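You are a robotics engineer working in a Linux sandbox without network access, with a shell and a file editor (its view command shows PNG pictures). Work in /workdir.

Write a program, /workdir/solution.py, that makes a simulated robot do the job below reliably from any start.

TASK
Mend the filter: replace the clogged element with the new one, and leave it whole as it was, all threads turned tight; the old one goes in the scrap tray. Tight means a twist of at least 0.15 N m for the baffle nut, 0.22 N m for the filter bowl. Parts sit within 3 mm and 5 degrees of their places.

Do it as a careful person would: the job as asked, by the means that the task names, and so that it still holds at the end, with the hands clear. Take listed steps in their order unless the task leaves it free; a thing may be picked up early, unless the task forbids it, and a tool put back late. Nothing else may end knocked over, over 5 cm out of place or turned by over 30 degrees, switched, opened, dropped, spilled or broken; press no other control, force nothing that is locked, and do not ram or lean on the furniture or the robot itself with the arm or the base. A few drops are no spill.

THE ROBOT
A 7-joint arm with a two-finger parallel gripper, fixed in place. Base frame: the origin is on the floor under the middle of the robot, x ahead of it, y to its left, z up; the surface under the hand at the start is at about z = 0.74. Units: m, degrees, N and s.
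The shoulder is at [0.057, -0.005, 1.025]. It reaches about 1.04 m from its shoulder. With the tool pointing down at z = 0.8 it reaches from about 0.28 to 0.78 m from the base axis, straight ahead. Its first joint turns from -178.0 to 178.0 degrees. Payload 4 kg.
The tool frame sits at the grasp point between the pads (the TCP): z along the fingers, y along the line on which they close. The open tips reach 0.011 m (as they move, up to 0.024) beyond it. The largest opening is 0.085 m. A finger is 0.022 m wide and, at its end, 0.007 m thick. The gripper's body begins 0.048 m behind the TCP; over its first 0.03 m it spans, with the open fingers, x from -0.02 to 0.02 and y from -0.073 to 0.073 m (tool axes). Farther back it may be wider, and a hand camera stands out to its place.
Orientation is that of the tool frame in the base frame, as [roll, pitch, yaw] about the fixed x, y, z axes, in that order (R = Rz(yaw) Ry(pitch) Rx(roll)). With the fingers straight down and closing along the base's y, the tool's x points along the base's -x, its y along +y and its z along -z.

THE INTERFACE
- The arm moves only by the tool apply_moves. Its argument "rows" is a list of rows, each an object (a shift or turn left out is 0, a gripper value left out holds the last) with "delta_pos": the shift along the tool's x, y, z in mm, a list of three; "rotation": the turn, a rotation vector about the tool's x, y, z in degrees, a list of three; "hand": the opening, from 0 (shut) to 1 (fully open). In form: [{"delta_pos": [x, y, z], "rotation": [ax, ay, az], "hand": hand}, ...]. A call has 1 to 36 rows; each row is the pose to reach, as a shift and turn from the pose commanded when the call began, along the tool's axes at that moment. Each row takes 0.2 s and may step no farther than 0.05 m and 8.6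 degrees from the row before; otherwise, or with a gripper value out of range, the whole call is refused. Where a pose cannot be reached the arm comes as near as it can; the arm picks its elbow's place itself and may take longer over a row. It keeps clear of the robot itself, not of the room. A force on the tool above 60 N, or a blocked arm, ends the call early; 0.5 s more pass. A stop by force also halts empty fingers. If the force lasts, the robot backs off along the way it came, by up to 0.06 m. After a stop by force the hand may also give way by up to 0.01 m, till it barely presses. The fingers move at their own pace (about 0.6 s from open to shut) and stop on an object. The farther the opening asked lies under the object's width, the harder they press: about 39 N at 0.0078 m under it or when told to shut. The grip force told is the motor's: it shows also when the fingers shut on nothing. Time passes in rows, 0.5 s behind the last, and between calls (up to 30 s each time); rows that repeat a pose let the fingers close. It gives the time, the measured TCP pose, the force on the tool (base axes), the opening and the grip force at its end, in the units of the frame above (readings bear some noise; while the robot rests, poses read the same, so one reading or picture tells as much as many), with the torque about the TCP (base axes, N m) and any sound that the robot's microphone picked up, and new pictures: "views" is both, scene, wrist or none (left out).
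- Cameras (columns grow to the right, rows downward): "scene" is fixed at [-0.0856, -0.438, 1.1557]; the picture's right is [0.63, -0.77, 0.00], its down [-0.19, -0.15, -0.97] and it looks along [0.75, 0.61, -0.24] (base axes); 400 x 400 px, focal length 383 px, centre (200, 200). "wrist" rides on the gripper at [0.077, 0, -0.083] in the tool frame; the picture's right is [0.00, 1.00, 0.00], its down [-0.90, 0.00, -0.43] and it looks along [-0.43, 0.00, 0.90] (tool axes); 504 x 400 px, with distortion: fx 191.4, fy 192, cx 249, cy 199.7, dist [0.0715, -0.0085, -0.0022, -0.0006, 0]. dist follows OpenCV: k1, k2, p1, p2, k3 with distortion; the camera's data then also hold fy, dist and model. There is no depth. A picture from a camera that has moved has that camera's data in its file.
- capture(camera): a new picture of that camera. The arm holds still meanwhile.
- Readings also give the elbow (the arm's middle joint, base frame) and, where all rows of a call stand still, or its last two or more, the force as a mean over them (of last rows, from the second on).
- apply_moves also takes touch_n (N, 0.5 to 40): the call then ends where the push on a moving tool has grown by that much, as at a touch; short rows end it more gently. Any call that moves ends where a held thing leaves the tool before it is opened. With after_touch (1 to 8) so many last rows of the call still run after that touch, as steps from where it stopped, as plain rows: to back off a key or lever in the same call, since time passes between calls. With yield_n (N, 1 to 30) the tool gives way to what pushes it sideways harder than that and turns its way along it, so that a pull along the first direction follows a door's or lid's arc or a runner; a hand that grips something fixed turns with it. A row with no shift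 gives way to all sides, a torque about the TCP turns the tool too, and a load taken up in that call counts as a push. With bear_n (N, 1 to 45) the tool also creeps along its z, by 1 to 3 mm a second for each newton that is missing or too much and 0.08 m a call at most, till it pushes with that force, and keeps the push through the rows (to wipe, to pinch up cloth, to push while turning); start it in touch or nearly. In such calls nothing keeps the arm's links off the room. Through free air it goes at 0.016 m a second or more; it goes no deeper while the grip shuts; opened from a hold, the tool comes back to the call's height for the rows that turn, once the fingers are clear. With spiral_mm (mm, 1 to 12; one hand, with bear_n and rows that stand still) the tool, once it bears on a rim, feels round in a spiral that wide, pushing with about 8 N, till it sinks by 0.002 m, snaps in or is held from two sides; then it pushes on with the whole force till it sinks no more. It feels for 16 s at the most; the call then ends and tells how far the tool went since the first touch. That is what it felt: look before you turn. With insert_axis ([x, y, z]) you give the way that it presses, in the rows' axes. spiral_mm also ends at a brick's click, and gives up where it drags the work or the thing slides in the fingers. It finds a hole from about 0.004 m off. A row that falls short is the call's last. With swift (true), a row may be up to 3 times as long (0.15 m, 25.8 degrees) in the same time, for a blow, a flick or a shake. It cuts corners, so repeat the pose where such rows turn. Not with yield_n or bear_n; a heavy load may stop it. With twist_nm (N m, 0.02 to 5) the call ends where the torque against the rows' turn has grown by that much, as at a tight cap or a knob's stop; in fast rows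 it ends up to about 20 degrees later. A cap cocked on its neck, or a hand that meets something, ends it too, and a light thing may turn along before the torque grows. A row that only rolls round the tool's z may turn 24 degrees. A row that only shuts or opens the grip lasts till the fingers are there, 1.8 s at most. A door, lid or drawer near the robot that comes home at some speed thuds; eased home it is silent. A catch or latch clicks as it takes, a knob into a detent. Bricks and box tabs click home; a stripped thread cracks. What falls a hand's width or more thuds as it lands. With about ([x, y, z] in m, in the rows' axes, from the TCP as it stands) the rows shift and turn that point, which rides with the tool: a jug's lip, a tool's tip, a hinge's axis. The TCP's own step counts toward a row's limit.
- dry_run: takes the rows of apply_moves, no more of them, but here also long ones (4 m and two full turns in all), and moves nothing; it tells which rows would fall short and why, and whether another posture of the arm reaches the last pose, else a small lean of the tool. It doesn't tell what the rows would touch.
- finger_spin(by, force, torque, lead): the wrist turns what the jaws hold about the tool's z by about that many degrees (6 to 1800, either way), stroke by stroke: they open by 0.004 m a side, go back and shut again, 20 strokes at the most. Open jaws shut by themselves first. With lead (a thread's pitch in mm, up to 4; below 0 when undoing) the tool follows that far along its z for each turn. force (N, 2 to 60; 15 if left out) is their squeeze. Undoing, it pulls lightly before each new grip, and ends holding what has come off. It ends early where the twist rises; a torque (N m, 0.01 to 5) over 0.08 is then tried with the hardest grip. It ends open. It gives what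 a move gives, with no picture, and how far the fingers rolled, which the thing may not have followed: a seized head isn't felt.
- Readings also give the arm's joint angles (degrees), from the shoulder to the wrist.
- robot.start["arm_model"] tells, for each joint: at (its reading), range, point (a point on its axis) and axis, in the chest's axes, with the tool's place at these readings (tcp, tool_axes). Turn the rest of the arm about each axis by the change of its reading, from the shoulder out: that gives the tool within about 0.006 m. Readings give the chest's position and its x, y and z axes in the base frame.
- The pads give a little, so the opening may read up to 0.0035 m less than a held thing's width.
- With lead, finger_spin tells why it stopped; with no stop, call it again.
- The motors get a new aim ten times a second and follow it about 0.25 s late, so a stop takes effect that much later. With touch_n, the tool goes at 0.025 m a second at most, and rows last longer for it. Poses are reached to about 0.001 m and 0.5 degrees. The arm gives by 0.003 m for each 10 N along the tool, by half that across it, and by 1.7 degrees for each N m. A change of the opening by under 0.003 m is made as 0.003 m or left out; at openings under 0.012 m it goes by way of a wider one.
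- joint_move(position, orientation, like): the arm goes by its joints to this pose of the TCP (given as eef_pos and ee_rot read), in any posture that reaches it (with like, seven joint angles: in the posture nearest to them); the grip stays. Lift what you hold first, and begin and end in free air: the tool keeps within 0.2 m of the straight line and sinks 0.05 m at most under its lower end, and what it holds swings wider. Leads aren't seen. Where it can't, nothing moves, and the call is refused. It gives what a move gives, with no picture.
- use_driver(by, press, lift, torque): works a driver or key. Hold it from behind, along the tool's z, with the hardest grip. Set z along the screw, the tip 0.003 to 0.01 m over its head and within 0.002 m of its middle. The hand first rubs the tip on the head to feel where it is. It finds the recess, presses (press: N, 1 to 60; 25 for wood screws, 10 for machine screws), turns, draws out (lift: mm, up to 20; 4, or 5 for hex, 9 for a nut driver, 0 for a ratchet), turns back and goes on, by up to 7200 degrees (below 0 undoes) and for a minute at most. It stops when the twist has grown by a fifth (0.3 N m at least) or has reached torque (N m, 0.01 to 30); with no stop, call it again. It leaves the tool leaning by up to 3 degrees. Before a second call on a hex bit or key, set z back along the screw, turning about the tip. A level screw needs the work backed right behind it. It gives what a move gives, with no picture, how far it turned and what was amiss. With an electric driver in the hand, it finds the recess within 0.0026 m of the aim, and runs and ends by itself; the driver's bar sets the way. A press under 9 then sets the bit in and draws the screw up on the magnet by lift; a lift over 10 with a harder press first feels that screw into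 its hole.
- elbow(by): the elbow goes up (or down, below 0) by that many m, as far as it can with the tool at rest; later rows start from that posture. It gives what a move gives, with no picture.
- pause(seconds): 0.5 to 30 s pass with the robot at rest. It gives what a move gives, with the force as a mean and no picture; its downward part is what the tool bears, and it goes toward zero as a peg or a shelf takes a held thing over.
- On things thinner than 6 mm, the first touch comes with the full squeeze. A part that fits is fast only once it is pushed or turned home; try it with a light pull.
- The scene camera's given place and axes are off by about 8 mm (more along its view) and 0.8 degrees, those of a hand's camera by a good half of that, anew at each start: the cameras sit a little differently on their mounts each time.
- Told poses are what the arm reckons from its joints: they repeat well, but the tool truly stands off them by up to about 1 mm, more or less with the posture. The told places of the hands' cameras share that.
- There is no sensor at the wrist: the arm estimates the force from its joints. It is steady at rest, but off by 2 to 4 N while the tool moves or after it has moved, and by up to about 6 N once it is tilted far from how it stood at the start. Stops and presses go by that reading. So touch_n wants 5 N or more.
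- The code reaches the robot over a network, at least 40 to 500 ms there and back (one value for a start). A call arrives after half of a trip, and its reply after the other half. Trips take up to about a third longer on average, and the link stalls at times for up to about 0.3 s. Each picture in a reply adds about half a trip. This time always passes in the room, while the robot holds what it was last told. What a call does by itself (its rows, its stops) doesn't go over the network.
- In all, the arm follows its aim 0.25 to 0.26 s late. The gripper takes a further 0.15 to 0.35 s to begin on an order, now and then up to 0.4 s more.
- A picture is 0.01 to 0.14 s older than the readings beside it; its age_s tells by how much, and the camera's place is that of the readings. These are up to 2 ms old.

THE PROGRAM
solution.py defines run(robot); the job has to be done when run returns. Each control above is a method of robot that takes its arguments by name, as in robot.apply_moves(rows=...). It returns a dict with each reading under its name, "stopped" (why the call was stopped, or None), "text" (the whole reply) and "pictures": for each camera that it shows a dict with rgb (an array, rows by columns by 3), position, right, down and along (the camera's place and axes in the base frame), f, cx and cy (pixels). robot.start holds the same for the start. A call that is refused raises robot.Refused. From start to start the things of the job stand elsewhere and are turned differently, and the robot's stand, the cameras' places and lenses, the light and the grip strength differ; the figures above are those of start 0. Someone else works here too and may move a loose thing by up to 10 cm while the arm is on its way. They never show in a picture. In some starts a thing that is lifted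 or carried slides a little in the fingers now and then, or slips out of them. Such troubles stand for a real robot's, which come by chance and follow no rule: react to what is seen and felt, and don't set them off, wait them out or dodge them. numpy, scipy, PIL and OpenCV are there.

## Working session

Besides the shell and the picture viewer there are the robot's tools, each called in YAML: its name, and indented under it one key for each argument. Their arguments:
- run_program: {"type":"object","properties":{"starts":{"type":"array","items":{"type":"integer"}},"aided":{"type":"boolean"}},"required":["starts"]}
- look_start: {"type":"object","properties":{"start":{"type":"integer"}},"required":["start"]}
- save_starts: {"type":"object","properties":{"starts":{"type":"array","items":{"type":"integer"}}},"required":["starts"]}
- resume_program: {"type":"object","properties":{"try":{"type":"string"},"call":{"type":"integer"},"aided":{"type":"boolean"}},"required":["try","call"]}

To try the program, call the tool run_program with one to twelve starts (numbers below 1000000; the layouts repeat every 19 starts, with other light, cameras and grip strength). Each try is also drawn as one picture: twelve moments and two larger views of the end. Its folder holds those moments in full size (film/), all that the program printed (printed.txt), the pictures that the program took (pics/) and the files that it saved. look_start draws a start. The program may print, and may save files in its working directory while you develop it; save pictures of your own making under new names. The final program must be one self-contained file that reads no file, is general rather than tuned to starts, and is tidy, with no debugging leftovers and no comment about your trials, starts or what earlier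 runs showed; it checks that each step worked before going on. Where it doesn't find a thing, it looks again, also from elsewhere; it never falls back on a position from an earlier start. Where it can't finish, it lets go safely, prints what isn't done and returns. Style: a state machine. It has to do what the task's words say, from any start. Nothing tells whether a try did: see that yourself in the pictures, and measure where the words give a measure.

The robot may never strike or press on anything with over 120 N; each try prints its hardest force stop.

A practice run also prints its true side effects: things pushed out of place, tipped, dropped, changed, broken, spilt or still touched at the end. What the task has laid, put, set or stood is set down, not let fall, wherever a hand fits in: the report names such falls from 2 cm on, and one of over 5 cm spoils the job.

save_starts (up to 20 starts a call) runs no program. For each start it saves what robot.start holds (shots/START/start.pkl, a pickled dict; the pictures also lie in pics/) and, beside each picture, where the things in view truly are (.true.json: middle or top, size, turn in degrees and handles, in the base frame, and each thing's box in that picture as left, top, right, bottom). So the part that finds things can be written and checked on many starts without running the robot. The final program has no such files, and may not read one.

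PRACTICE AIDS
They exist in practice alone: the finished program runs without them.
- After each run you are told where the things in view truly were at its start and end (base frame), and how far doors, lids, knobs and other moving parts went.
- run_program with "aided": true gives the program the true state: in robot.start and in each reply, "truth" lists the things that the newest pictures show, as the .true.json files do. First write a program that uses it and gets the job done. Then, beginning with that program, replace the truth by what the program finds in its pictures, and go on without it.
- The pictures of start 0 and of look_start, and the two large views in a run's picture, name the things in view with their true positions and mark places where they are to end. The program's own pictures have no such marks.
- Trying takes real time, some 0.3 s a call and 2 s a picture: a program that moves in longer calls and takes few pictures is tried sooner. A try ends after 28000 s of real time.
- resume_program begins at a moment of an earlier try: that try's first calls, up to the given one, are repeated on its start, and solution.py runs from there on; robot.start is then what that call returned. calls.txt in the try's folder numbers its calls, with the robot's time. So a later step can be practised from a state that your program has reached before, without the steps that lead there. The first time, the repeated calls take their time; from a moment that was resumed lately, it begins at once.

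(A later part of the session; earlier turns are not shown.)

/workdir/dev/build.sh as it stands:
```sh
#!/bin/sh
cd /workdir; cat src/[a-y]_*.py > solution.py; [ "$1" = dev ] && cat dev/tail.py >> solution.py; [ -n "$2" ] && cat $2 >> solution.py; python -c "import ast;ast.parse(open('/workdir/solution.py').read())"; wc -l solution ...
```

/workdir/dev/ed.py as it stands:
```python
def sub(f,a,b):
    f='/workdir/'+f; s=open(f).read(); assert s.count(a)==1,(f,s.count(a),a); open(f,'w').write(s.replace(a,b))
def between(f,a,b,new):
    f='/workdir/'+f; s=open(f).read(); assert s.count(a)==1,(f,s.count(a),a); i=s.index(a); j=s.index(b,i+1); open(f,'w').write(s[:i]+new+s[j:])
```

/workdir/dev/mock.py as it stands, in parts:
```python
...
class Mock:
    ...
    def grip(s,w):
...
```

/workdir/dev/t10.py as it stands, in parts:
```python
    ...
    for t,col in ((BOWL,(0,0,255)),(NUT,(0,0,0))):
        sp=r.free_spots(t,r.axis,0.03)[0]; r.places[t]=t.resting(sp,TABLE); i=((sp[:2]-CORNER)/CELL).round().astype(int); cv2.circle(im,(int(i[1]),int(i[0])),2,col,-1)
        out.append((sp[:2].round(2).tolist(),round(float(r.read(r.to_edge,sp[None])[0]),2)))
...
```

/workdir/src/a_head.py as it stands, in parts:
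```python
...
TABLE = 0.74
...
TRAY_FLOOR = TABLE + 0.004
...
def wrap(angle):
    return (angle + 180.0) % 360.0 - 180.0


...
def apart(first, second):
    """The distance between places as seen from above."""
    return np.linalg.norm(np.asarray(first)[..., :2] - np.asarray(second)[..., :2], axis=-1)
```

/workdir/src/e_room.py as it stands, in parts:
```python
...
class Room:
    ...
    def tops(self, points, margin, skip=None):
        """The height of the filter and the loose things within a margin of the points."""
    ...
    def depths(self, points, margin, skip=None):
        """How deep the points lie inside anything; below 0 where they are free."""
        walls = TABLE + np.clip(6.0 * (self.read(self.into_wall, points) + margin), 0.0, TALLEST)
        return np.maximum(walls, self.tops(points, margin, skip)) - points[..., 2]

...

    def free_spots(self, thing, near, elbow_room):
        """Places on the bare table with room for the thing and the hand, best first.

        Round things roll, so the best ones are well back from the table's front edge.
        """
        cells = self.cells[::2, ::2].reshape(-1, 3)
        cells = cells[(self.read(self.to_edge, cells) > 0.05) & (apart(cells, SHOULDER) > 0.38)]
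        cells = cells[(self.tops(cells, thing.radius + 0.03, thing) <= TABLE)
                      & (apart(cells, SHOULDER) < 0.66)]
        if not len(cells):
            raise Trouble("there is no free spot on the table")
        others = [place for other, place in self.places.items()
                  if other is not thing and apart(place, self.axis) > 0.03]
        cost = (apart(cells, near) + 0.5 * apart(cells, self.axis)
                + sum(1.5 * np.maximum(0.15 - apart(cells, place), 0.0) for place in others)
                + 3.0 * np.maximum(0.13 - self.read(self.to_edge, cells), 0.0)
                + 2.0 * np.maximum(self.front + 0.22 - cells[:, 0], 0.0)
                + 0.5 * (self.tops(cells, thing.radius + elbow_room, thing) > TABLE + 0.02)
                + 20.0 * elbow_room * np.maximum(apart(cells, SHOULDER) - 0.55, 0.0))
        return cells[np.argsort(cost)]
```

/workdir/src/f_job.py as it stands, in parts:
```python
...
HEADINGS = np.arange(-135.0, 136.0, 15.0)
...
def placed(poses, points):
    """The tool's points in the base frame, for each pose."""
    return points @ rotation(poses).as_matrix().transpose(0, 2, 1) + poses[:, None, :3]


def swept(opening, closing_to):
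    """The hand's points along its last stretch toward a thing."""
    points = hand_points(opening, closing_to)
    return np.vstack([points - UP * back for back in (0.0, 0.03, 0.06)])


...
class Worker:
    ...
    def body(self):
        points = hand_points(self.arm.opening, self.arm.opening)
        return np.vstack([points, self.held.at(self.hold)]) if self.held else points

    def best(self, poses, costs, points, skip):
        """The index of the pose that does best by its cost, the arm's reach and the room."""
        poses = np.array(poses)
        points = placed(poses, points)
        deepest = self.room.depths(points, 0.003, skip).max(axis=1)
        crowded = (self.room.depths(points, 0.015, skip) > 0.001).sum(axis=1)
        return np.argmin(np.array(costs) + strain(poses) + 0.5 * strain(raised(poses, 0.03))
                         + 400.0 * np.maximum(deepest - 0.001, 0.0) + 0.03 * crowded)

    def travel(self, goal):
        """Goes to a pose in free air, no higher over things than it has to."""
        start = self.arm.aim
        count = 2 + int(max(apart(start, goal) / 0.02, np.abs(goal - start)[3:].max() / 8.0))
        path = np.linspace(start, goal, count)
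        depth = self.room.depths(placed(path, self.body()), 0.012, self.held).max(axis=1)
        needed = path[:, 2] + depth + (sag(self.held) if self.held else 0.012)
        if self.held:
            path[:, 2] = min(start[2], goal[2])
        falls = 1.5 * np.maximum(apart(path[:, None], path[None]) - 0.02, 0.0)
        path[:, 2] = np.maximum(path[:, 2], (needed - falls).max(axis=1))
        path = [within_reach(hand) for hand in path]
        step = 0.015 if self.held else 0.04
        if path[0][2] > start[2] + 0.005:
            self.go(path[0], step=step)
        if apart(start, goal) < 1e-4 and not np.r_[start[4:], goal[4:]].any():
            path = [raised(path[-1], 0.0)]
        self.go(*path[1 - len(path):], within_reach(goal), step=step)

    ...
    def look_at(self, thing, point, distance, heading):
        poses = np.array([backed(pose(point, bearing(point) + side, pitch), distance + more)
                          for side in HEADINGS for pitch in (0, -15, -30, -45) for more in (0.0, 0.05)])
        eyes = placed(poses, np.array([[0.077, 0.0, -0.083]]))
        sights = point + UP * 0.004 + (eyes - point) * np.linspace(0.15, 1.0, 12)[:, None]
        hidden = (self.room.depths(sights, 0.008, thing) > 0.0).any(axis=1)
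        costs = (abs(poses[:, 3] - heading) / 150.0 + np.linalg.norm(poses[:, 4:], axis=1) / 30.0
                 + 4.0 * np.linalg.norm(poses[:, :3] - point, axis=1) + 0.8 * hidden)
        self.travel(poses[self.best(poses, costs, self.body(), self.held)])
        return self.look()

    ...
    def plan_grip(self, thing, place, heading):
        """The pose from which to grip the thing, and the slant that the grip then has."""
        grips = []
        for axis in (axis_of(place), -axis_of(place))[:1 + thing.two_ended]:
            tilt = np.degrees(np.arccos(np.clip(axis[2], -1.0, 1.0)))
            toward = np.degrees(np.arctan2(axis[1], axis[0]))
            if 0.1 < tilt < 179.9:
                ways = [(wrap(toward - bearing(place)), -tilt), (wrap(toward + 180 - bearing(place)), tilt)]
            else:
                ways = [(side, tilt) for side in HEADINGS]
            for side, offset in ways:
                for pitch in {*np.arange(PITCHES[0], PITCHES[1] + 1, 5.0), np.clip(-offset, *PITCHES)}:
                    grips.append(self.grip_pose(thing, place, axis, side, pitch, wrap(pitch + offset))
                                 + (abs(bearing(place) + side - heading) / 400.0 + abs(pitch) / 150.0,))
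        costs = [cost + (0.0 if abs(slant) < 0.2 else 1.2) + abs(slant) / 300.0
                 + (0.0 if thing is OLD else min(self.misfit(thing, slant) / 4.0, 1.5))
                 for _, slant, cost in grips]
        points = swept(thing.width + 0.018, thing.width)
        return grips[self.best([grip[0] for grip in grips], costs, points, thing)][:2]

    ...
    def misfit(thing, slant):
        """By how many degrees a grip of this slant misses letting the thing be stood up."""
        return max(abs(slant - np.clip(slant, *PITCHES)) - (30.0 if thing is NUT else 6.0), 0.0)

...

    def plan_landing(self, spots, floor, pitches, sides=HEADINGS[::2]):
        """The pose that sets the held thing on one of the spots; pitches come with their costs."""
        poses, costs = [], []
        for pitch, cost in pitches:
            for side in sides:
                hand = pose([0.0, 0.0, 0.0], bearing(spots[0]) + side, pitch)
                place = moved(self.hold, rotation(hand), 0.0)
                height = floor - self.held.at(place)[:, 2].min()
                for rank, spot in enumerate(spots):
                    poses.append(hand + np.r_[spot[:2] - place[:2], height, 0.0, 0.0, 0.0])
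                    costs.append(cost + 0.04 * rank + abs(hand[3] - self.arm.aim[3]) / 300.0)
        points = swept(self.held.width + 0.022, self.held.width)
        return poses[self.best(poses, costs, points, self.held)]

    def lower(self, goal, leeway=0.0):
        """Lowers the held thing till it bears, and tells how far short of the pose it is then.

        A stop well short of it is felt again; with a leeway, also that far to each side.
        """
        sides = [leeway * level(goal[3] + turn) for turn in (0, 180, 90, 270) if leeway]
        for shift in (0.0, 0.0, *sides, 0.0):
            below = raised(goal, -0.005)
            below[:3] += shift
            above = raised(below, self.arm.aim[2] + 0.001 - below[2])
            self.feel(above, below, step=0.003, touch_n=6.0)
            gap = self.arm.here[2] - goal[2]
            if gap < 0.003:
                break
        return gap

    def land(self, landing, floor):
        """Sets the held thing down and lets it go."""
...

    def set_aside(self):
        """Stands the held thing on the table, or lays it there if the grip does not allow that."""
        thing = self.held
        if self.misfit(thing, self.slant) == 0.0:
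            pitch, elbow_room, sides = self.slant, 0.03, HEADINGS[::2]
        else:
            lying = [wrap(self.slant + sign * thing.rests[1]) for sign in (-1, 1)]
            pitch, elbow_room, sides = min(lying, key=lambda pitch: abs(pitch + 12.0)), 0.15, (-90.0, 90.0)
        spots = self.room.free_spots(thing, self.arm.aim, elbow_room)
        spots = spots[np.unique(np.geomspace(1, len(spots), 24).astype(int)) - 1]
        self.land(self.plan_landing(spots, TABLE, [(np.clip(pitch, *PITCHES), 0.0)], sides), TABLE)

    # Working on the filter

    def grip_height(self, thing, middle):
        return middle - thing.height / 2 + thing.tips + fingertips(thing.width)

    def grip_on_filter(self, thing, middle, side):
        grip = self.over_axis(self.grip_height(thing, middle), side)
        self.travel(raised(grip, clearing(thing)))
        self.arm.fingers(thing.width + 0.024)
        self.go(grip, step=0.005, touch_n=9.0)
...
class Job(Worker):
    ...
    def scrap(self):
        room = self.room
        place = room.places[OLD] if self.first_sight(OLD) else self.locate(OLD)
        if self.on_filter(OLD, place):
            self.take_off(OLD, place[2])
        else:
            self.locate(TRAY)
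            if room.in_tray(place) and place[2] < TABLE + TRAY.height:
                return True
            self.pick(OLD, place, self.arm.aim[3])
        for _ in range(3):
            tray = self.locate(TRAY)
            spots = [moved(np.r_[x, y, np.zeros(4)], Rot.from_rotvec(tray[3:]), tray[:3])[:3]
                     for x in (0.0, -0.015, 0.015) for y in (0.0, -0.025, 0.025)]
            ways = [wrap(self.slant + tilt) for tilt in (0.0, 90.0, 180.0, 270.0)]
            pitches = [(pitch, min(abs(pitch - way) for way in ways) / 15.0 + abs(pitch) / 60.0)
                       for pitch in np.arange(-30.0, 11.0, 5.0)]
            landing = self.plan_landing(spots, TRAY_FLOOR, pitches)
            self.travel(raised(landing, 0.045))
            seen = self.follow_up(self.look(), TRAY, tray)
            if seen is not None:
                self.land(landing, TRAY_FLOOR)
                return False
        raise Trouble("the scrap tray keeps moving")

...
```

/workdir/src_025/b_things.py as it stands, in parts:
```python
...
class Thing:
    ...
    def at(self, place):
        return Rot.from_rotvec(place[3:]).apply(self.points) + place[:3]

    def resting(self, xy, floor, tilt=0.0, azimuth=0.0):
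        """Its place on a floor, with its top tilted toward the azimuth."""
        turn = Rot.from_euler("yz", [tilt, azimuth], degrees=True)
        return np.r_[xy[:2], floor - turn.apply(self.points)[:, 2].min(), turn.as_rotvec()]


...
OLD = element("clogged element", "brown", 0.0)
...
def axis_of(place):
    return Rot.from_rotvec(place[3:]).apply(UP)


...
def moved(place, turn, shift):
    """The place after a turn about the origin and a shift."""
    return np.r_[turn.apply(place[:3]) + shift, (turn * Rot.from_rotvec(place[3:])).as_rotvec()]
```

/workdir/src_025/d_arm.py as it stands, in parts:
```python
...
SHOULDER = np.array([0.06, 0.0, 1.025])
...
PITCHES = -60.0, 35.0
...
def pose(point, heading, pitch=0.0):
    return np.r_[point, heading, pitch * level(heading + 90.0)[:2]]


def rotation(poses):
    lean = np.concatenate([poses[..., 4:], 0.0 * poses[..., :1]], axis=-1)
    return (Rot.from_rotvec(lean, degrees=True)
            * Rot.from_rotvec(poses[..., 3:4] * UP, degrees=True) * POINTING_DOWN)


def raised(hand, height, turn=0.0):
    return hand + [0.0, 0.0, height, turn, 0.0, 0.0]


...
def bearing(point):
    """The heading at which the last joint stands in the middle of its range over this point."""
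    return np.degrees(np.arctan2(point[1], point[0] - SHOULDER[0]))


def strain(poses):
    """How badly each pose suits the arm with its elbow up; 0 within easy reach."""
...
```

```bash
cd /workdir/dev; python - <<'E'
from ed import *
between('src/f_job.py',"    def best(self, poses, costs, points, skip):","    def travel(self, goal):",'''    def ranking(self, poses, costs, points, skip):
        """The poses' indices, best first by their costs, the arm's reach and the room."""
        poses = np.array(poses)
        points = placed(poses, points)
        deepest = self.room.depths(points, 0.003, skip).max(axis=1)
        crowded = (self.room.depths(points, 0.015, skip) > 0.001).sum(axis=1)
        return np.argsort(np.array(costs) + strain(poses) + 0.5 * strain(raised(poses, 0.03))
                          + 400.0 * np.maximum(deepest - 0.001, 0.0) + 0.03 * crowded)

''')
sub('src/f_job.py',"poses[self.best(poses, costs, self.body(), self.held)]","poses[self.ranking(poses, costs, self.body(), self.held)[0]]")
sub('src/f_job.py',"grips[self.best([grip[0] for grip in grips], costs, points, thing)][:2]","grips[self.ranking([grip[0] for grip in grips], costs, points, thing)[0]][:2]")
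between('src/f_job.py',"    def plan_landing(self","    def lower(self",'''    def landings(self, spots, floor, pitches):
        """Poses that set the held thing on the spots, best first; pitches come with their costs."""
        poses, costs = [], []
        for pitch, cost in pitches:
            for side in HEADINGS[::2]:
                hand = pose([0.0, 0.0, 0.0], bearing(spots[0]) + side, pitch)
                place = moved(self.hold, rotation(hand), 0.0)
                height = floor - self.held.at(place)[:, 2].min()
                for rank, spot in enumerate(spots):
                    poses.append(hand + np.r_[spot[:2] - place[:2], height, 0.0, 0.0, 0.0])
                    costs.append(cost + 0.04 * rank + abs(hand[3] - self.arm.aim[3]) / 300.0)
        points = swept(self.held.width + 0.022, self.held.width)
        return np.array(poses)[self.ranking(poses, costs, points, self.held)]

''')
between('src/f_job.py',"    def set_aside(self):","    # Working on the filter",'''    def set_aside(self):
        """Stands the held thing on the table, or lays it so that the next grip can stand it up."""
        thing = self.held
        stands = thing is OLD or self.misfit(thing, self.slant) == 0.0
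        lying = [wrap(self.slant + sign * thing.rests[1]) for sign in (-1, 1)]
        pitch = self.slant if stands else min(lying, key=lambda pitch: abs(pitch + 12.0))
        spots = self.room.free_spots(thing, self.arm.aim)
        spots = spots[np.unique(np.geomspace(1, len(spots), 24).astype(int)) - 1]
        landings = self.landings(spots, TABLE, [(np.clip(pitch, *PITCHES), 0.0)])
        handy = (landing for landing in landings[:80] if stands or self.can_stand_up(landing))
        self.land(next(handy, landings[0]), TABLE)

    def can_stand_up(self, landing):
        """Whether the held thing, once laid down from this pose, offers a grip that stands it up."""
        thing = self.held
        axis = axis_of(moved(self.hold, rotation(landing), 0.0))
        place = thing.resting(moved(self.hold, rotation(landing), landing[:3]), TABLE, thing.rests[1],
                              np.degrees(np.arctan2(axis[1], axis[0])))
        return self.misfit(thing, self.plan_grip(thing, place, landing[3])[1]) == 0.0

''')
sub('src/f_job.py',"        stands = thing is OLD or self.misfit(thing, self.slant) == 0.0\n","        stands = self.misfit(thing, self.slant) == 0.0\n")
sub('src/f_job.py',"landing = self.plan_landing(spots, TRAY_FLOOR, pitches)","landing = self.landings(spots, TRAY_FLOOR, pitches)[0]")
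sub('src/e_room.py',"def free_spots(self, thing, near, elbow_room):","def free_spots(self, thing, near):")
sub('src/e_room.py',"""                + 2.0 * np.maximum(self.front + 0.22 - cells[:, 0], 0.0)
                + 0.5 * (self.tops(cells, thing.radius + elbow_room, thing) > TABLE + 0.02)
                + 20.0 * elbow_room * np.maximum(apart(cells, SHOULDER) - 0.55, 0.0))
""","""                + 2.0 * np.maximum(self.front + 0.22 - cells[:, 0], 0.0)
                + 0.6 * np.maximum(apart(cells, SHOULDER) - 0.55, 0.0))
""")
sub('dev/t10.py',"r.axis,0.03)","r.axis)")
E
sh build.sh dev; nproc; for s in 14 16 17 18 19 20 21 22; do (timeout 560 python mock.py 0.03 $s > /tmp/mo$s.txt 2>&1 &) ; done; sleep 150; for s in 14 16 17 18 19 20 21 22; do grep -v "slipped out" /tmp/mo$s.txt | cut -c1-200; done
```

```text
1198 solution.py
2
[96]    (mock drop baffle nut [ 0.695 -0.321] 106 )
[153]    (mock drop new element [ 0.674 -0.092] 90 )
[170]    (mock drop new element [0.583 0.012] 0 )
[186]    (mock drop new element [ 0.562 -0.217] 0 )
[202]    (mock drop new element [ 0.645 -0.278] 90 )
[219]    (mock drop new element [ 0.802 -0.172] 90 )
[236]    (mock drop new element [ 0.818 -0.198] 90 )
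[248] fit the new element: a move ended early (out of reach)
[260] fit the new element: a move ended early (out of reach)
[272] fit the new element: a move ended early (out of reach)
[284] fit the new element: a move ended early (out of reach)
[296] fit the new element: a move ended early (out of reach)
[308] fit the new element: a move ended early (out of reach)
[320] fit the new element: a move ended early (out of reach)
[332] fit the new element: a move ended early (out of reach)
[344] fit the new element: a move ended early (out of reach)
[356] fit the new element: a move ended early (out of reach)
[368] fit the new element: a move ended early (out of reach)
[380] fit the new element: a move ended early (out of reach)
[384] Not done: fit the new element, tighten the nut, tighten the bowl
== 14 ok=False t=731 pics=78 drops=7 cpu=85 15 ['hit 0.007 at [ 0.651 -0.16   0.81 ]', 'hit 0.019 at [ 0.655 -0.149  0.798]', 'hit 0.014 at [ 0.659 -0.137  0.785]']
[114]    (mock drop clogged element [ 0.643 -0.069] 0 )
[157]    (mock drop new element [ 0.528 -0.16 ] 0 )
[192]    (mock drop baffle nut [ 0.558 -0.213] 0 )
[276]    (mock drop filter bowl [ 0.562 -0.257] 0 )
[328] The filter is mended.
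== 16 ok=True t=602 pics=47 drops=4 cpu=67 3 ['hit 0.003 at [ 0.558 -0.213  0.769]', 'hit 0.003 at [ 0.558 -0.213  0.769]', 'hit 0.003 at [ 0.558 -0.213  0.769]']
[48]    (mock drop filter bowl [ 0.628 -0.259] 0 )
[98]    (mock drop baffle nut [ 0.635 -0.204] 180 )
[115]    (mock drop baffle nut [ 0.663 -0.001] 106 )
[131]    (mock drop baffle nut [0.678 0.024] 106 )
[147]    (mock drop baffle nut [0.64  0.269] 0 )
[205]    (mock drop baffle nut [0.604 0.207] 0 )
[221]    (mock drop baffle nut [0.618 0.271] 106 )
[241]    (mock drop baffle nut [0.754 0.253] 180 )
[293]    (mock drop baffle nut [ 0.499 -0.116] 0 )
[309]    (mock drop baffle nut [ 0.519 -0.103] 106 )
[343]    (mock drop baffle nut [0.687 0.163] 180 )
[359]    (mock drop baffle nut [0.632 0.178] 0 )
[441]    (mock drop filter bowl [ 0.608 -0.265] 0 )
[457]    (mock drop filter bowl [ 0.7   -0.157] 92 )
[544] The filter is mended.
== 17 ok=True t=1003 pics=90 drops=14 cpu=96 5 ['hit 0.018 at [0.669 0.023 0.769]', 'hit 0.005 at [0.669 0.023 0.782]', 'hit 0.001 at [0.664 0.216 0.771]']
[48]    (mock drop filter bowl [ 0.624 -0.161] 92 )
[112]    (mock drop baffle nut [ 0.418 -0.005] 180 )
[128]    (mock drop baffle nut [0.4   0.146] 0 )
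[170]    (mock drop new element [ 0.543 -0.163] 0 )
[306] The filter is mended.
== 18 ok=True t=585 pics=44 drops=4 cpu=61 0 []
[136]    (mock drop new element [0.746 0.095] 0 )
[152]    (mock drop new element [ 0.753 -0.011] 90 )
[204]    (mock drop new element [ 0.722 -0.054] 0 )
[220]    (mock drop new element [ 0.666 -0.065] 0 )
[254]    (mock drop baffle nut [ 0.716 -0.055] 106 )
[290]    (mock drop baffle nut [0.574 0.022] 106 )
[392]    (mock drop filter bowl [ 0.719 -0.242] 92 )
[481] The filter is mended.
== 19 ok=True t=913 pics=76 drops=7 cpu=89 5 ['hit 0.001 at [ 0.746 -0.04   0.768]', 'hit 0.001 at [ 0.746 -0.04   0.768]', 'hit 0.001 at [ 0.746 -0.04   0.768]']
[48]    (mock drop filter bowl [ 0.646 -0.198] 0 )
[136]    (mock drop new element [ 0.612 -0.018] 90 )
[171]    (mock drop new element [0.704 0.087] 0 )
[187]    (mock drop new element [0.666 0.067] 90 )
[340] The filter is mended.
== 20 ok=True t=639 pics=49 drops=4 cpu=69 0 []
[96]    (mock drop baffle nut [ 0.514 -0.278] 0 )
[113]    (mock drop clogged element [ 0.459 -0.191] 0 )
[131]    (mock drop clogged element [ 0.46  -0.181] 90 )
[149]    (mock drop clogged element [ 0.5   -0.124] 90 )
[194]    (mock drop new element [0.589 0.106] 90 )
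[228]    (mock drop new element [0.546 0.114] 90 )
[262]    (mock drop new element [0.59  0.081] 0 )
[279]    (mock drop new element [ 0.479 -0.046] 0 )
[313]    (mock drop baffle nut [ 0.466 -0.223] 0 )
[431] The filter is mended.
== 21 ok=True t=774 pics=68 drops=9 cpu=78 0 []
[112]    (mock drop clogged element [ 0.73  -0.285] 90 )
[176]    (mock drop baffle nut [ 0.675 -0.29 ] 106 )
[330] The filter is mended.
== 22 ok=True t=622 pics=49 drops=2 cpu=55 3 ['hit 0.004 at [ 0.667 -0.288  0.773]', 'hit 0.008 at [ 0.667 -0.288  0.769]', 'hit 0.008 at [ 0.667 -0.288  0.769]']
```

```bash
cd /workdir/dev; cat > drop.py <<'E'

# ===== practice only: lets go of carried things so that the recovery can be rehearsed =====
class _Dropper:
    def __init__(s, robot):
        s.robot = robot; s.start = robot.start; s.Refused = robot.Refused; s.count = {}
        s.rng = np.random.default_rng(int(robot.start['pictures']['scene']['rgb'].astype(np.int64).sum()))
    def __getattr__(s, name): return getattr(s.robot, name)
    def apply_moves(s, rows, **k):
        f = sys._getframe(1); names = []; job = None
        while f:
            names.append(f.f_code.co_name)
            if f.f_code.co_name == 'travel': job = f.f_locals['self']
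            f = f.f_back
        far = np.linalg.norm(rows[-1]['delta_pos']) > 60
        if job and job.held and far and len(rows) > 4 and s.count.get(job.held, 0) < 2 and abs(job.slant) < 1 and s.rng.random() < 0.35:
            s.count[job.held] = s.count.get(job.held, 0) + 1
            cut = int(s.rng.integers(1, len(rows) - 2))
            rows = [dict(r) for r in rows[:cut + 3]]; rows[cut]['hand'] = (job.held.width + 0.016) / 0.085
            r = s.robot.apply_moves(rows=rows, **k)
            print('REHEARSED DROP', job.held.name, 'at', r['eef_pos'], 'axis', job.room.axis.round(3))
            r = dict(s.robot.apply_moves(rows=[{'hand': job.held.width / 0.085}])); r['stopped'] = 'the held thing left the tool'
            return r
        return s.robot.apply_moves(rows=rows, **k)
_run2 = run
def run(robot):
    _run2(_Dropper(robot))
E
sh build.sh dev dev/drop.py
```

```text
1224 solution.py
```

run_program:
  starts: [400,401,402,403,404,405,406,407,408,409,410,411]
  aided: true

```text
start 400: the program ran to its end; ended at 969 s after 422 calls; force stops 0; side effects: filter worn was dropped, not set down; picture: runs/026_start400/film.png
truly, at the start (base frame, m): element middle [0.7, -0.088, 0.765], turned 177.0 degrees; filter bowl middle [0.618, -0.098, 0.846], turned -90.0 degrees; scrap tray top [0.619, 0.077, 0.744], turned 120.0 degrees; scrap tray middle [0.619, 0.077, 0.757], turned 120.0 degrees
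truly, at the end (base frame, m): filter bowl middle [0.618, -0.098, 0.846], turned 88.0 degrees; clogged element middle [0.644, 0.062, 0.759], turned -47.0 degrees; scrap tray top [0.619, 0.078, 0.744], turned 119.0 degrees; scrap tray middle [0.619, 0.078, 0.757], turned 119.0 degrees; air filter leaflet middle [0.935, 0.103, 0.873], turned -101.0 degrees
[114] REHEARSED DROP clogged element at [0.619, -0.0374, 0.9061] axis [ 0.618 -0.098]
[114] scrap the old element: the clogged element slipped out of the fingers
[129] fit the new element: the new element has moved
[168] REHEARSED DROP new element at [0.6819, -0.0271, 0.8611] axis [ 0.618 -0.098]
[168] fit the new element: the new element slipped out of the fingers
[230] REHEARSED DROP new element at [0.6087, 0.0859, 0.8651] axis [ 0.618 -0.098]
[230] fit the new element: the new element slipped out of the fingers
[365] REHEARSED DROP filter bowl at [0.6201, -0.2295, 0.8854] axis [ 0.618 -0.098]
[365] tighten the bowl: the filter bowl slipped out of the fingers
[418] The filter is mended.

start 401: the program ran to its end; ended at 969 s after 427 calls; force stops 0; side effects: scrap tray was pushed out of place; picture: runs/026_start401/film.png
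truly, at the start (base frame, m): element middle [0.544, 0.245, 0.765], turned -107.0 degrees; filter bowl middle [0.518, -0.048, 0.846], turned -90.0 degrees; scrap tray top [0.624, 0.152, 0.744], turned 98.0 degrees
truly, at the end (base frame, m): filter bowl middle [0.518, -0.048, 0.846], turned 87.0 degrees; clogged element middle [0.633, 0.097, 0.759], turned -5.0 degrees; scrap tray top [0.638, 0.099, 0.744], turned 92.0 degrees; scrap tray middle [0.638, 0.099, 0.757], turned 92.0 degrees; air filter leaflet middle [0.829, 0.018, 0.873], turned -94.0 degrees
[51] REHEARSED DROP filter bowl at [0.5186, -0.0483, 0.968] axis [ 0.519 -0.047]
[51] take the bowl off: the filter bowl slipped out of the fingers
[67] REHEARSED DROP filter bowl at [0.5187, -0.0471, 0.9683] axis [ 0.519 -0.047]
[67] take the bowl off: the filter bowl slipped out of the fingers
[153] REHEARSED DROP clogged element at [0.5404, -0.0086, 0.9267] axis [ 0.519 -0.047]
[153] scrap the old element: the clogged element slipped out of the fingers
[174] scrap the old element: a move ended early (stopped in row 6: the force on the tool changed by as much as was asked; the commanded pose now lies on the row's line, as far along as the tool got)
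[196] scrap the old element: a move ended early (stopped in row 3: the force on the tool changed by as much as was asked; the commanded pose now lies on the row's line, as far along as the tool got)
[219] scrap the old element: a move ended early (stopped in row 5: the force on the tool changed by as much as was asked; the commanded pose now lies on the row's line, as far along as the tool got)
[296] REHEARSED DROP baffle nut at [0.5151, 0.016, 0.8811] axis [ 0.519 -0.047]
[296] tighten the nut: the baffle nut slipped out of the fingers
[423] The filter is mended.

start 402: the program ran to its end; ended at 730 s after 311 calls; force stops 0; side effects: none; picture: runs/026_start402/film.png
truly, at the start (base frame, m): element middle [0.498, 0.072, 0.765], turned 175.0 degrees; filter bowl middle [0.568, -0.148, 0.846], turned -90.0 degrees; scrap tray top [0.695, -0.003, 0.744], turned 59.0 degrees
truly, at the end (base frame, m): filter bowl middle [0.568, -0.148, 0.846], turned 92.0 degrees; clogged element middle [0.697, -0.002, 0.769], turned -80.0 degrees; scrap tray top [0.695, -0.003, 0.744], turned 58.0 degrees; scrap tray middle [0.695, -0.003, 0.757], turned 58.0 degrees; air filter leaflet middle [0.923, 0.023, 0.873], turned -89.0 degrees
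[52] REHEARSED DROP filter bowl at [0.5881, -0.2274, 0.9552] axis [ 0.568 -0.148]
[52] take the bowl off: the filter bowl slipped out of the fingers
[254] REHEARSED DROP filter bowl at [0.5761, -0.2696, 0.8995] axis [ 0.568 -0.148]
[254] tighten the bowl: the filter bowl slipped out of the fingers
[309] The filter is mended.

start 403: the program ran to its end; ended at 863 s after 391 calls; force stops 0; side effects: none; picture: runs/026_start403/film.png
truly, at the start (base frame, m): element middle [0.582, 0.236, 0.765], turned -95.0 degrees; filter bowl middle [0.718, -0.098, 0.846], turned -90.0 degrees; scrap tray top [0.76, 0.074, 0.744], turned -53.0 degrees
truly, at the end (base frame, m): filter bowl middle [0.718, -0.098, 0.846], turned 99.0 degrees; clogged element middle [0.75, 0.036, 0.769], turned -96.0 degrees; scrap tray top [0.76, 0.074, 0.744], turned -53.0 degrees; scrap tray middle [0.76, 0.074, 0.757], turned -53.0 degrees; air filter leaflet middle [1.055, 0.079, 0.873], turned -86.0 degrees
[99] REHEARSED DROP baffle nut at [0.6659, -0.0396, 0.861] axis [ 0.717 -0.099]
[99] take the nut off: the baffle nut slipped out of the fingers
[153] REHEARSED DROP clogged element at [0.7549, 0.0548, 0.8599] axis [ 0.717 -0.099]
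[153] scrap the old element: the clogged element slipped out of the fingers
[275] REHEARSED DROP filter bowl at [0.685, -0.1733, 0.9576] axis [ 0.717 -0.099]
[275] tighten the bowl: the filter bowl slipped out of the fingers
[331] REHEARSED DROP filter bowl at [0.6707, -0.1875, 0.9325] axis [ 0.717 -0.099]
[331] tighten the bowl: the filter bowl slipped out of the fingers
[387] The filter is mended.

start 404: the program ran to its end; ended at 894 s after 435 calls; force stops 0; side effects: filter new on the floor; picture: runs/026_start404/film.png
truly, at the start (base frame, m): element middle [0.596, 0.012, 0.765], turned -158.0 degrees; filter bowl middle [0.618, -0.098, 0.846], turned -90.0 degrees; scrap tray top [0.627, 0.148, 0.744], turned -51.0 degrees
truly, at the end (base frame, m): baffle nut middle [0.674, 0.01, 0.75], turned -5.0 degrees; filter bowl middle [0.62, -0.23, 0.793], turned -24.0 degrees; clogged element middle [0.662, 0.178, 0.759], turned 39.0 degrees; scrap tray top [0.627, 0.148, 0.744], turned -51.0 degrees; air filter leaflet middle [0.915, 0.076, 0.873], turned -68.0 degrees; scrap tray middle [0.627, 0.148, 0.757], turned -51.0 degrees
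[50] REHEARSED DROP filter bowl at [0.6183, -0.098, 0.9685] axis [ 0.619 -0.098]
[50] take the bowl off: the filter bowl slipped out of the fingers
[121] REHEARSED DROP baffle nut at [0.6796, 0.0105, 0.796] axis [ 0.619 -0.098]
[121] take the nut off: the baffle nut slipped out of the fingers
[141] REHEARSED DROP clogged element at [0.6282, 0.1467, 0.8865] axis [ 0.619 -0.098]
[141] scrap the old element: the clogged element slipped out of the fingers
[158] fit the new element: the new element has moved
[175] REHEARSED DROP new element at [0.6143, -0.0903, 0.9354] axis [ 0.619 -0.098]
[175] fit the new element: the new element slipped out of the fingers
[186] fit the new element: the new element has moved
[202] fit the new element: the new element has moved
[220] fit the new element: the new element has moved
[242] fit the new element: a move ended early (stopped in row 4: the force on the tool changed by as much as was asked; the commanded pose now lies on the row's line, as far along as the tool got)
[254] fit the new element: the new element has moved
[268] fit the new element: a move ended early (out of reach)
[285] fit the new element: a move ended early (out of reach)
[301] fit the new element: a move ended early (out of reach)
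[315] fit the new element: a move ended early (out of reach)
[329] fit the new element: a move ended early (out of reach)
[343] fit the new element: a move ended early (out of reach)
[357] fit the new element: a move ended early (out of reach)
[373] fit the new element: a move ended early (out of reach)
[389] fit the new element: a move ended early (out of reach)
[409] fit the new element: a move ended early (out of reach)
[427] fit the new element: a move ended early (out of reach)
[431] Not done: fit the new element, tighten the nut, tighten the bowl

start 405: the program ran to its end; ended at 853 s after 338 calls; force stops 0; side effects: none; picture: runs/026_start405/film.png
truly, at the start (base frame, m): element middle [0.701, 0.245, 0.765], turned 147.0 degrees; filter bowl middle [0.668, -0.048, 0.846], turned -90.0 degrees; scrap tray top [0.631, 0.106, 0.744], turned -2.0 degrees; scrap tray middle [0.631, 0.106, 0.757], turned -2.0 degrees
truly, at the end (base frame, m): filter bowl middle [0.668, -0.048, 0.846], turned 87.0 degrees; clogged element middle [0.633, 0.11, 0.769], turned 54.0 degrees; scrap tray top [0.631, 0.108, 0.744], turned -1.0 degrees; scrap tray middle [0.631, 0.108, 0.757], turned -1.0 degrees; air filter leaflet middle [0.937, 0.12, 0.873], turned -82.0 degrees
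[49] REHEARSED DROP filter bowl at [0.6686, -0.0474, 0.9681] axis [ 0.668 -0.047]
[49] take the bowl off: the filter bowl slipped out of the fingers
[64] REHEARSED DROP filter bowl at [0.6675, -0.0476, 0.9679] axis [ 0.668 -0.047]
[64] take the bowl off: the filter bowl slipped out of the fingers
[130] REHEARSED DROP baffle nut at [0.5792, -0.1301, 0.7881] axis [ 0.668 -0.047]
[130] take the nut off: the baffle nut slipped out of the fingers
[145] REHEARSED DROP clogged element at [0.6679, -0.0468, 0.9351] axis [ 0.668 -0.047]
[145] scrap the old element: the clogged element slipped out of the fingers
[161] REHEARSED DROP clogged element at [0.6463, 0.0402, 0.8668] axis [ 0.668 -0.047]
[161] scrap the old element: the clogged element slipped out of the fingers
[333] The filter is mended.

start 406: the program ran to its end; ended at 738 s after 333 calls; force stops 0; side effects: none; picture: runs/026_start406/film.png
truly, at the start (base frame, m): element middle [0.51, 0.101, 0.765], turned -120.0 degrees; filter bowl middle [0.568, -0.198, 0.846], turned -90.0 degrees; scrap tray top [0.635, -0.076, 0.744], turned 36.0 degrees; scrap tray middle [0.635, -0.076, 0.757], turned 36.0 degrees
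truly, at the end (base frame, m): filter bowl middle [0.568, -0.198, 0.847], turned -3.0 degrees; clogged element middle [0.636, -0.075, 0.769], turned -81.0 degrees; scrap tray top [0.635, -0.076, 0.744], turned 36.0 degrees; scrap tray middle [0.635, -0.076, 0.757], turned 36.0 degrees; air filter leaflet middle [0.857, -0.076, 0.873], turned -96.0 degrees
[118] REHEARSED DROP clogged element at [0.568, -0.1956, 0.9346] axis [ 0.568 -0.196]
[118] scrap the old element: the clogged element slipped out of the fingers
[133] REHEARSED DROP clogged element at [0.5683, -0.1963, 0.9354] axis [ 0.568 -0.196]
[133] scrap the old element: the clogged element slipped out of the fingers
[189] tighten the nut: the baffle nut has moved
[276] REHEARSED DROP filter bowl at [0.5801, -0.3305, 0.8829] axis [ 0.568 -0.196]
[276] tighten the bowl: the filter bowl slipped out of the fingers
[330] The filter is mended.

start 407: the program ran to its end; ended at 1159 s after 533 calls; force stops 0; side effects: none; picture: runs/026_start407/film.png
truly, at the start (base frame, m): element middle [0.617, 0.138, 0.765], turned -123.0 degrees; filter bowl middle [0.668, -0.098, 0.846], turned -90.0 degrees; scrap tray top [0.712, 0.308, 0.744], turned 94.0 degrees
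truly, at the end (base frame, m): filter bowl middle [0.668, -0.098, 0.846], turned 40.0 degrees; clogged element middle [0.687, 0.307, 0.769], turned -143.0 degrees; air filter leaflet middle [0.897, -0.014, 0.873], turned -100.0 degrees
[49] REHEARSED DROP filter bowl at [0.6788, 0.0181, 0.9072] axis [ 0.668 -0.097]
[49] take the bowl off: the filter bowl slipped out of the fingers
[158] REHEARSED DROP clogged element at [0.6676, -0.0968, 0.9358] axis [ 0.668 -0.097]
[158] scrap the old element: the clogged element slipped out of the fingers
[171] REHEARSED DROP clogged element at [0.668, -0.0972, 0.9348] axis [ 0.668 -0.097]
[171] scrap the old element: the clogged element slipped out of the fingers
[211] REHEARSED DROP new element at [0.6663, -0.0891, 0.9353] axis [ 0.668 -0.097]
[211] fit the new element: the new element slipped out of the fingers
[250] REHEARSED DROP new element at [0.664, 0.0032, 0.863] axis [ 0.668 -0.097]
[250] fit the new element: the new element slipped out of the fingers
[284] fit the new element: a move ended early (stopped in row 2: the force on the tool changed by as much as was asked; the commanded pose now lies on the row's line, as far along as the tool got)
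[308] fit the new element: a move ended early (stopped in row 3: the force on the tool changed by as much as was asked; the commanded pose now lies on the row's line, as far along as the tool got)
[427] REHEARSED DROP filter bowl at [0.6678, -0.0969, 0.9682] axis [ 0.668 -0.097]
[427] tighten the bowl: the filter bowl slipped out of the fingers
[527] The filter is mended.

start 408: the program ran to its end; ended at 828 s after 351 calls; force stops 0; side effects: none; picture: runs/026_start408/film.png
truly, at the start (base frame, m): element middle [0.639, 0.212, 0.765], turned -179.0 degrees; filter bowl middle [0.618, -0.148, 0.846], turned -90.0 degrees; scrap tray top [0.58, 0.038, 0.744], turned -48.0 degrees
truly, at the end (base frame, m): filter bowl middle [0.618, -0.148, 0.846], turned 85.0 degrees; clogged element middle [0.574, 0.04, 0.769], turned -87.0 degrees; scrap tray top [0.573, 0.034, 0.744], turned -50.0 degrees; scrap tray middle [0.573, 0.034, 0.757], turned -50.0 degrees; air filter leaflet middle [0.887, -0.1, 0.873], turned -109.0 degrees
[49] REHEARSED DROP filter bowl at [0.6202, -0.2549, 0.9184] axis [ 0.619 -0.149]
[49] take the bowl off: the filter bowl slipped out of the fingers
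[98] REHEARSED DROP baffle nut at [0.6649, -0.0737, 0.8501] axis [ 0.619 -0.149]
[98] take the nut off: the baffle nut slipped out of the fingers
[116] REHEARSED DROP clogged element at [0.5808, 0.0393, 0.8653] axis [ 0.619 -0.149]
[116] scrap the old element: the clogged element slipped out of the fingers
[129] fit the new element: the new element has moved
[147] REHEARSED DROP new element at [0.6213, 0.1091, 0.8525] axis [ 0.619 -0.149]
[147] fit the new element: the new element slipped out of the fingers
[160] fit the new element: a move ended early (stopped in row 3: the force on the tool changed by as much as was asked; the commanded pose now lies on the row's line, as far along as the tool got)
[293] REHEARSED DROP filter bowl at [0.6197, -0.2527, 0.8794] axis [ 0.619 -0.149]
[293] tighten the bowl: the filter bowl slipped out of the fingers
[346] The filter is mended.

start 409: the program ran to its end; ended at 731 s after 325 calls; force stops 0; side effects: none; picture: runs/026_start409/film.png
truly, at the start (base frame, m): element middle [0.713, 0.122, 0.765], turned 21.0 degrees; filter bowl middle [0.668, 0.002, 0.846], turned -90.0 degrees; scrap tray top [0.632, 0.259, 0.744], turned -51.0 degrees
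truly, at the end (base frame, m): filter bowl middle [0.668, 0.002, 0.846], turned 96.0 degrees; clogged element middle [0.629, 0.261, 0.759], turned -141.0 degrees; scrap tray top [0.632, 0.259, 0.744], turned -51.0 degrees; scrap tray middle [0.632, 0.259, 0.757], turned -51.0 degrees; air filter leaflet middle [0.944, 0.177, 0.873], turned -98.0 degrees
[98] REHEARSED DROP baffle nut at [0.6362, 0.0747, 0.8607] axis [0.669 0.003]
[98] take the nut off: the baffle nut slipped out of the fingers
[133] REHEARSED DROP clogged element at [0.6557, 0.0918, 0.868] axis [0.669 0.003]
[133] scrap the old element: the clogged element slipped out of the fingers
[323] The filter is mended.

start 410: the program ran to its end; ended at 672 s after 291 calls; force stops 0; side effects: none; picture: runs/026_start410/film.png
truly, at the start (base frame, m): element middle [0.746, 0.077, 0.765], turned 40.0 degrees; filter bowl middle [0.718, -0.048, 0.846], turned -90.0 degrees; scrap tray top [0.68, 0.236, 0.744], turned 124.0 degrees
truly, at the end (base frame, m): filter bowl middle [0.718, -0.048, 0.846], turned 58.0 degrees; clogged element middle [0.68, 0.237, 0.769], turned -80.0 degrees; scrap tray top [0.68, 0.236, 0.744], turned 124.0 degrees; air filter leaflet middle [0.998, 0.044, 0.873], turned -84.0 degrees; scrap tray middle [0.68, 0.236, 0.757], turned 124.0 degrees
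[50] REHEARSED DROP filter bowl at [0.6885, -0.1405, 0.9336] axis [ 0.718 -0.048]
[50] take the bowl off: the filter bowl slipped out of the fingers
[290] The filter is mended.

start 411: the program ran to its end; ended at 722 s after 348 calls; force stops 0; side effects: none; picture: runs/026_start411/film.png
truly, at the start (base frame, m): element middle [0.595, 0.14, 0.765], turned 150.0 degrees; filter bowl middle [0.568, -0.198, 0.846], turned -90.0 degrees; scrap tray top [0.549, -0.025, 0.744], turned 37.0 degrees; scrap tray middle [0.549, -0.025, 0.757], turned 37.0 degrees
truly, at the end (base frame, m): filter bowl middle [0.568, -0.198, 0.846], turned 95.0 degrees; clogged element middle [0.55, -0.024, 0.769], turned -77.0 degrees; scrap tray top [0.549, -0.025, 0.744], turned 37.0 degrees; scrap tray middle [0.549, -0.025, 0.757], turned 37.0 degrees; air filter leaflet middle [0.789, 0.0, 0.873], turned -94.0 degrees
[115] REHEARSED DROP clogged element at [0.5664, -0.1979, 0.9347] axis [ 0.567 -0.197]
[115] scrap the old element: the clogged element slipped out of the fingers
[128] REHEARSED DROP clogged element at [0.5671, -0.1972, 0.935] axis [ 0.567 -0.197]
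[128] scrap the old element: the clogged element slipped out of the fingers
[166] REHEARSED DROP new element at [0.5888, 0.0612, 0.8534] axis [ 0.567 -0.197]
[166] fit the new element: the new element slipped out of the fingers
[345] The filter is mended.
```

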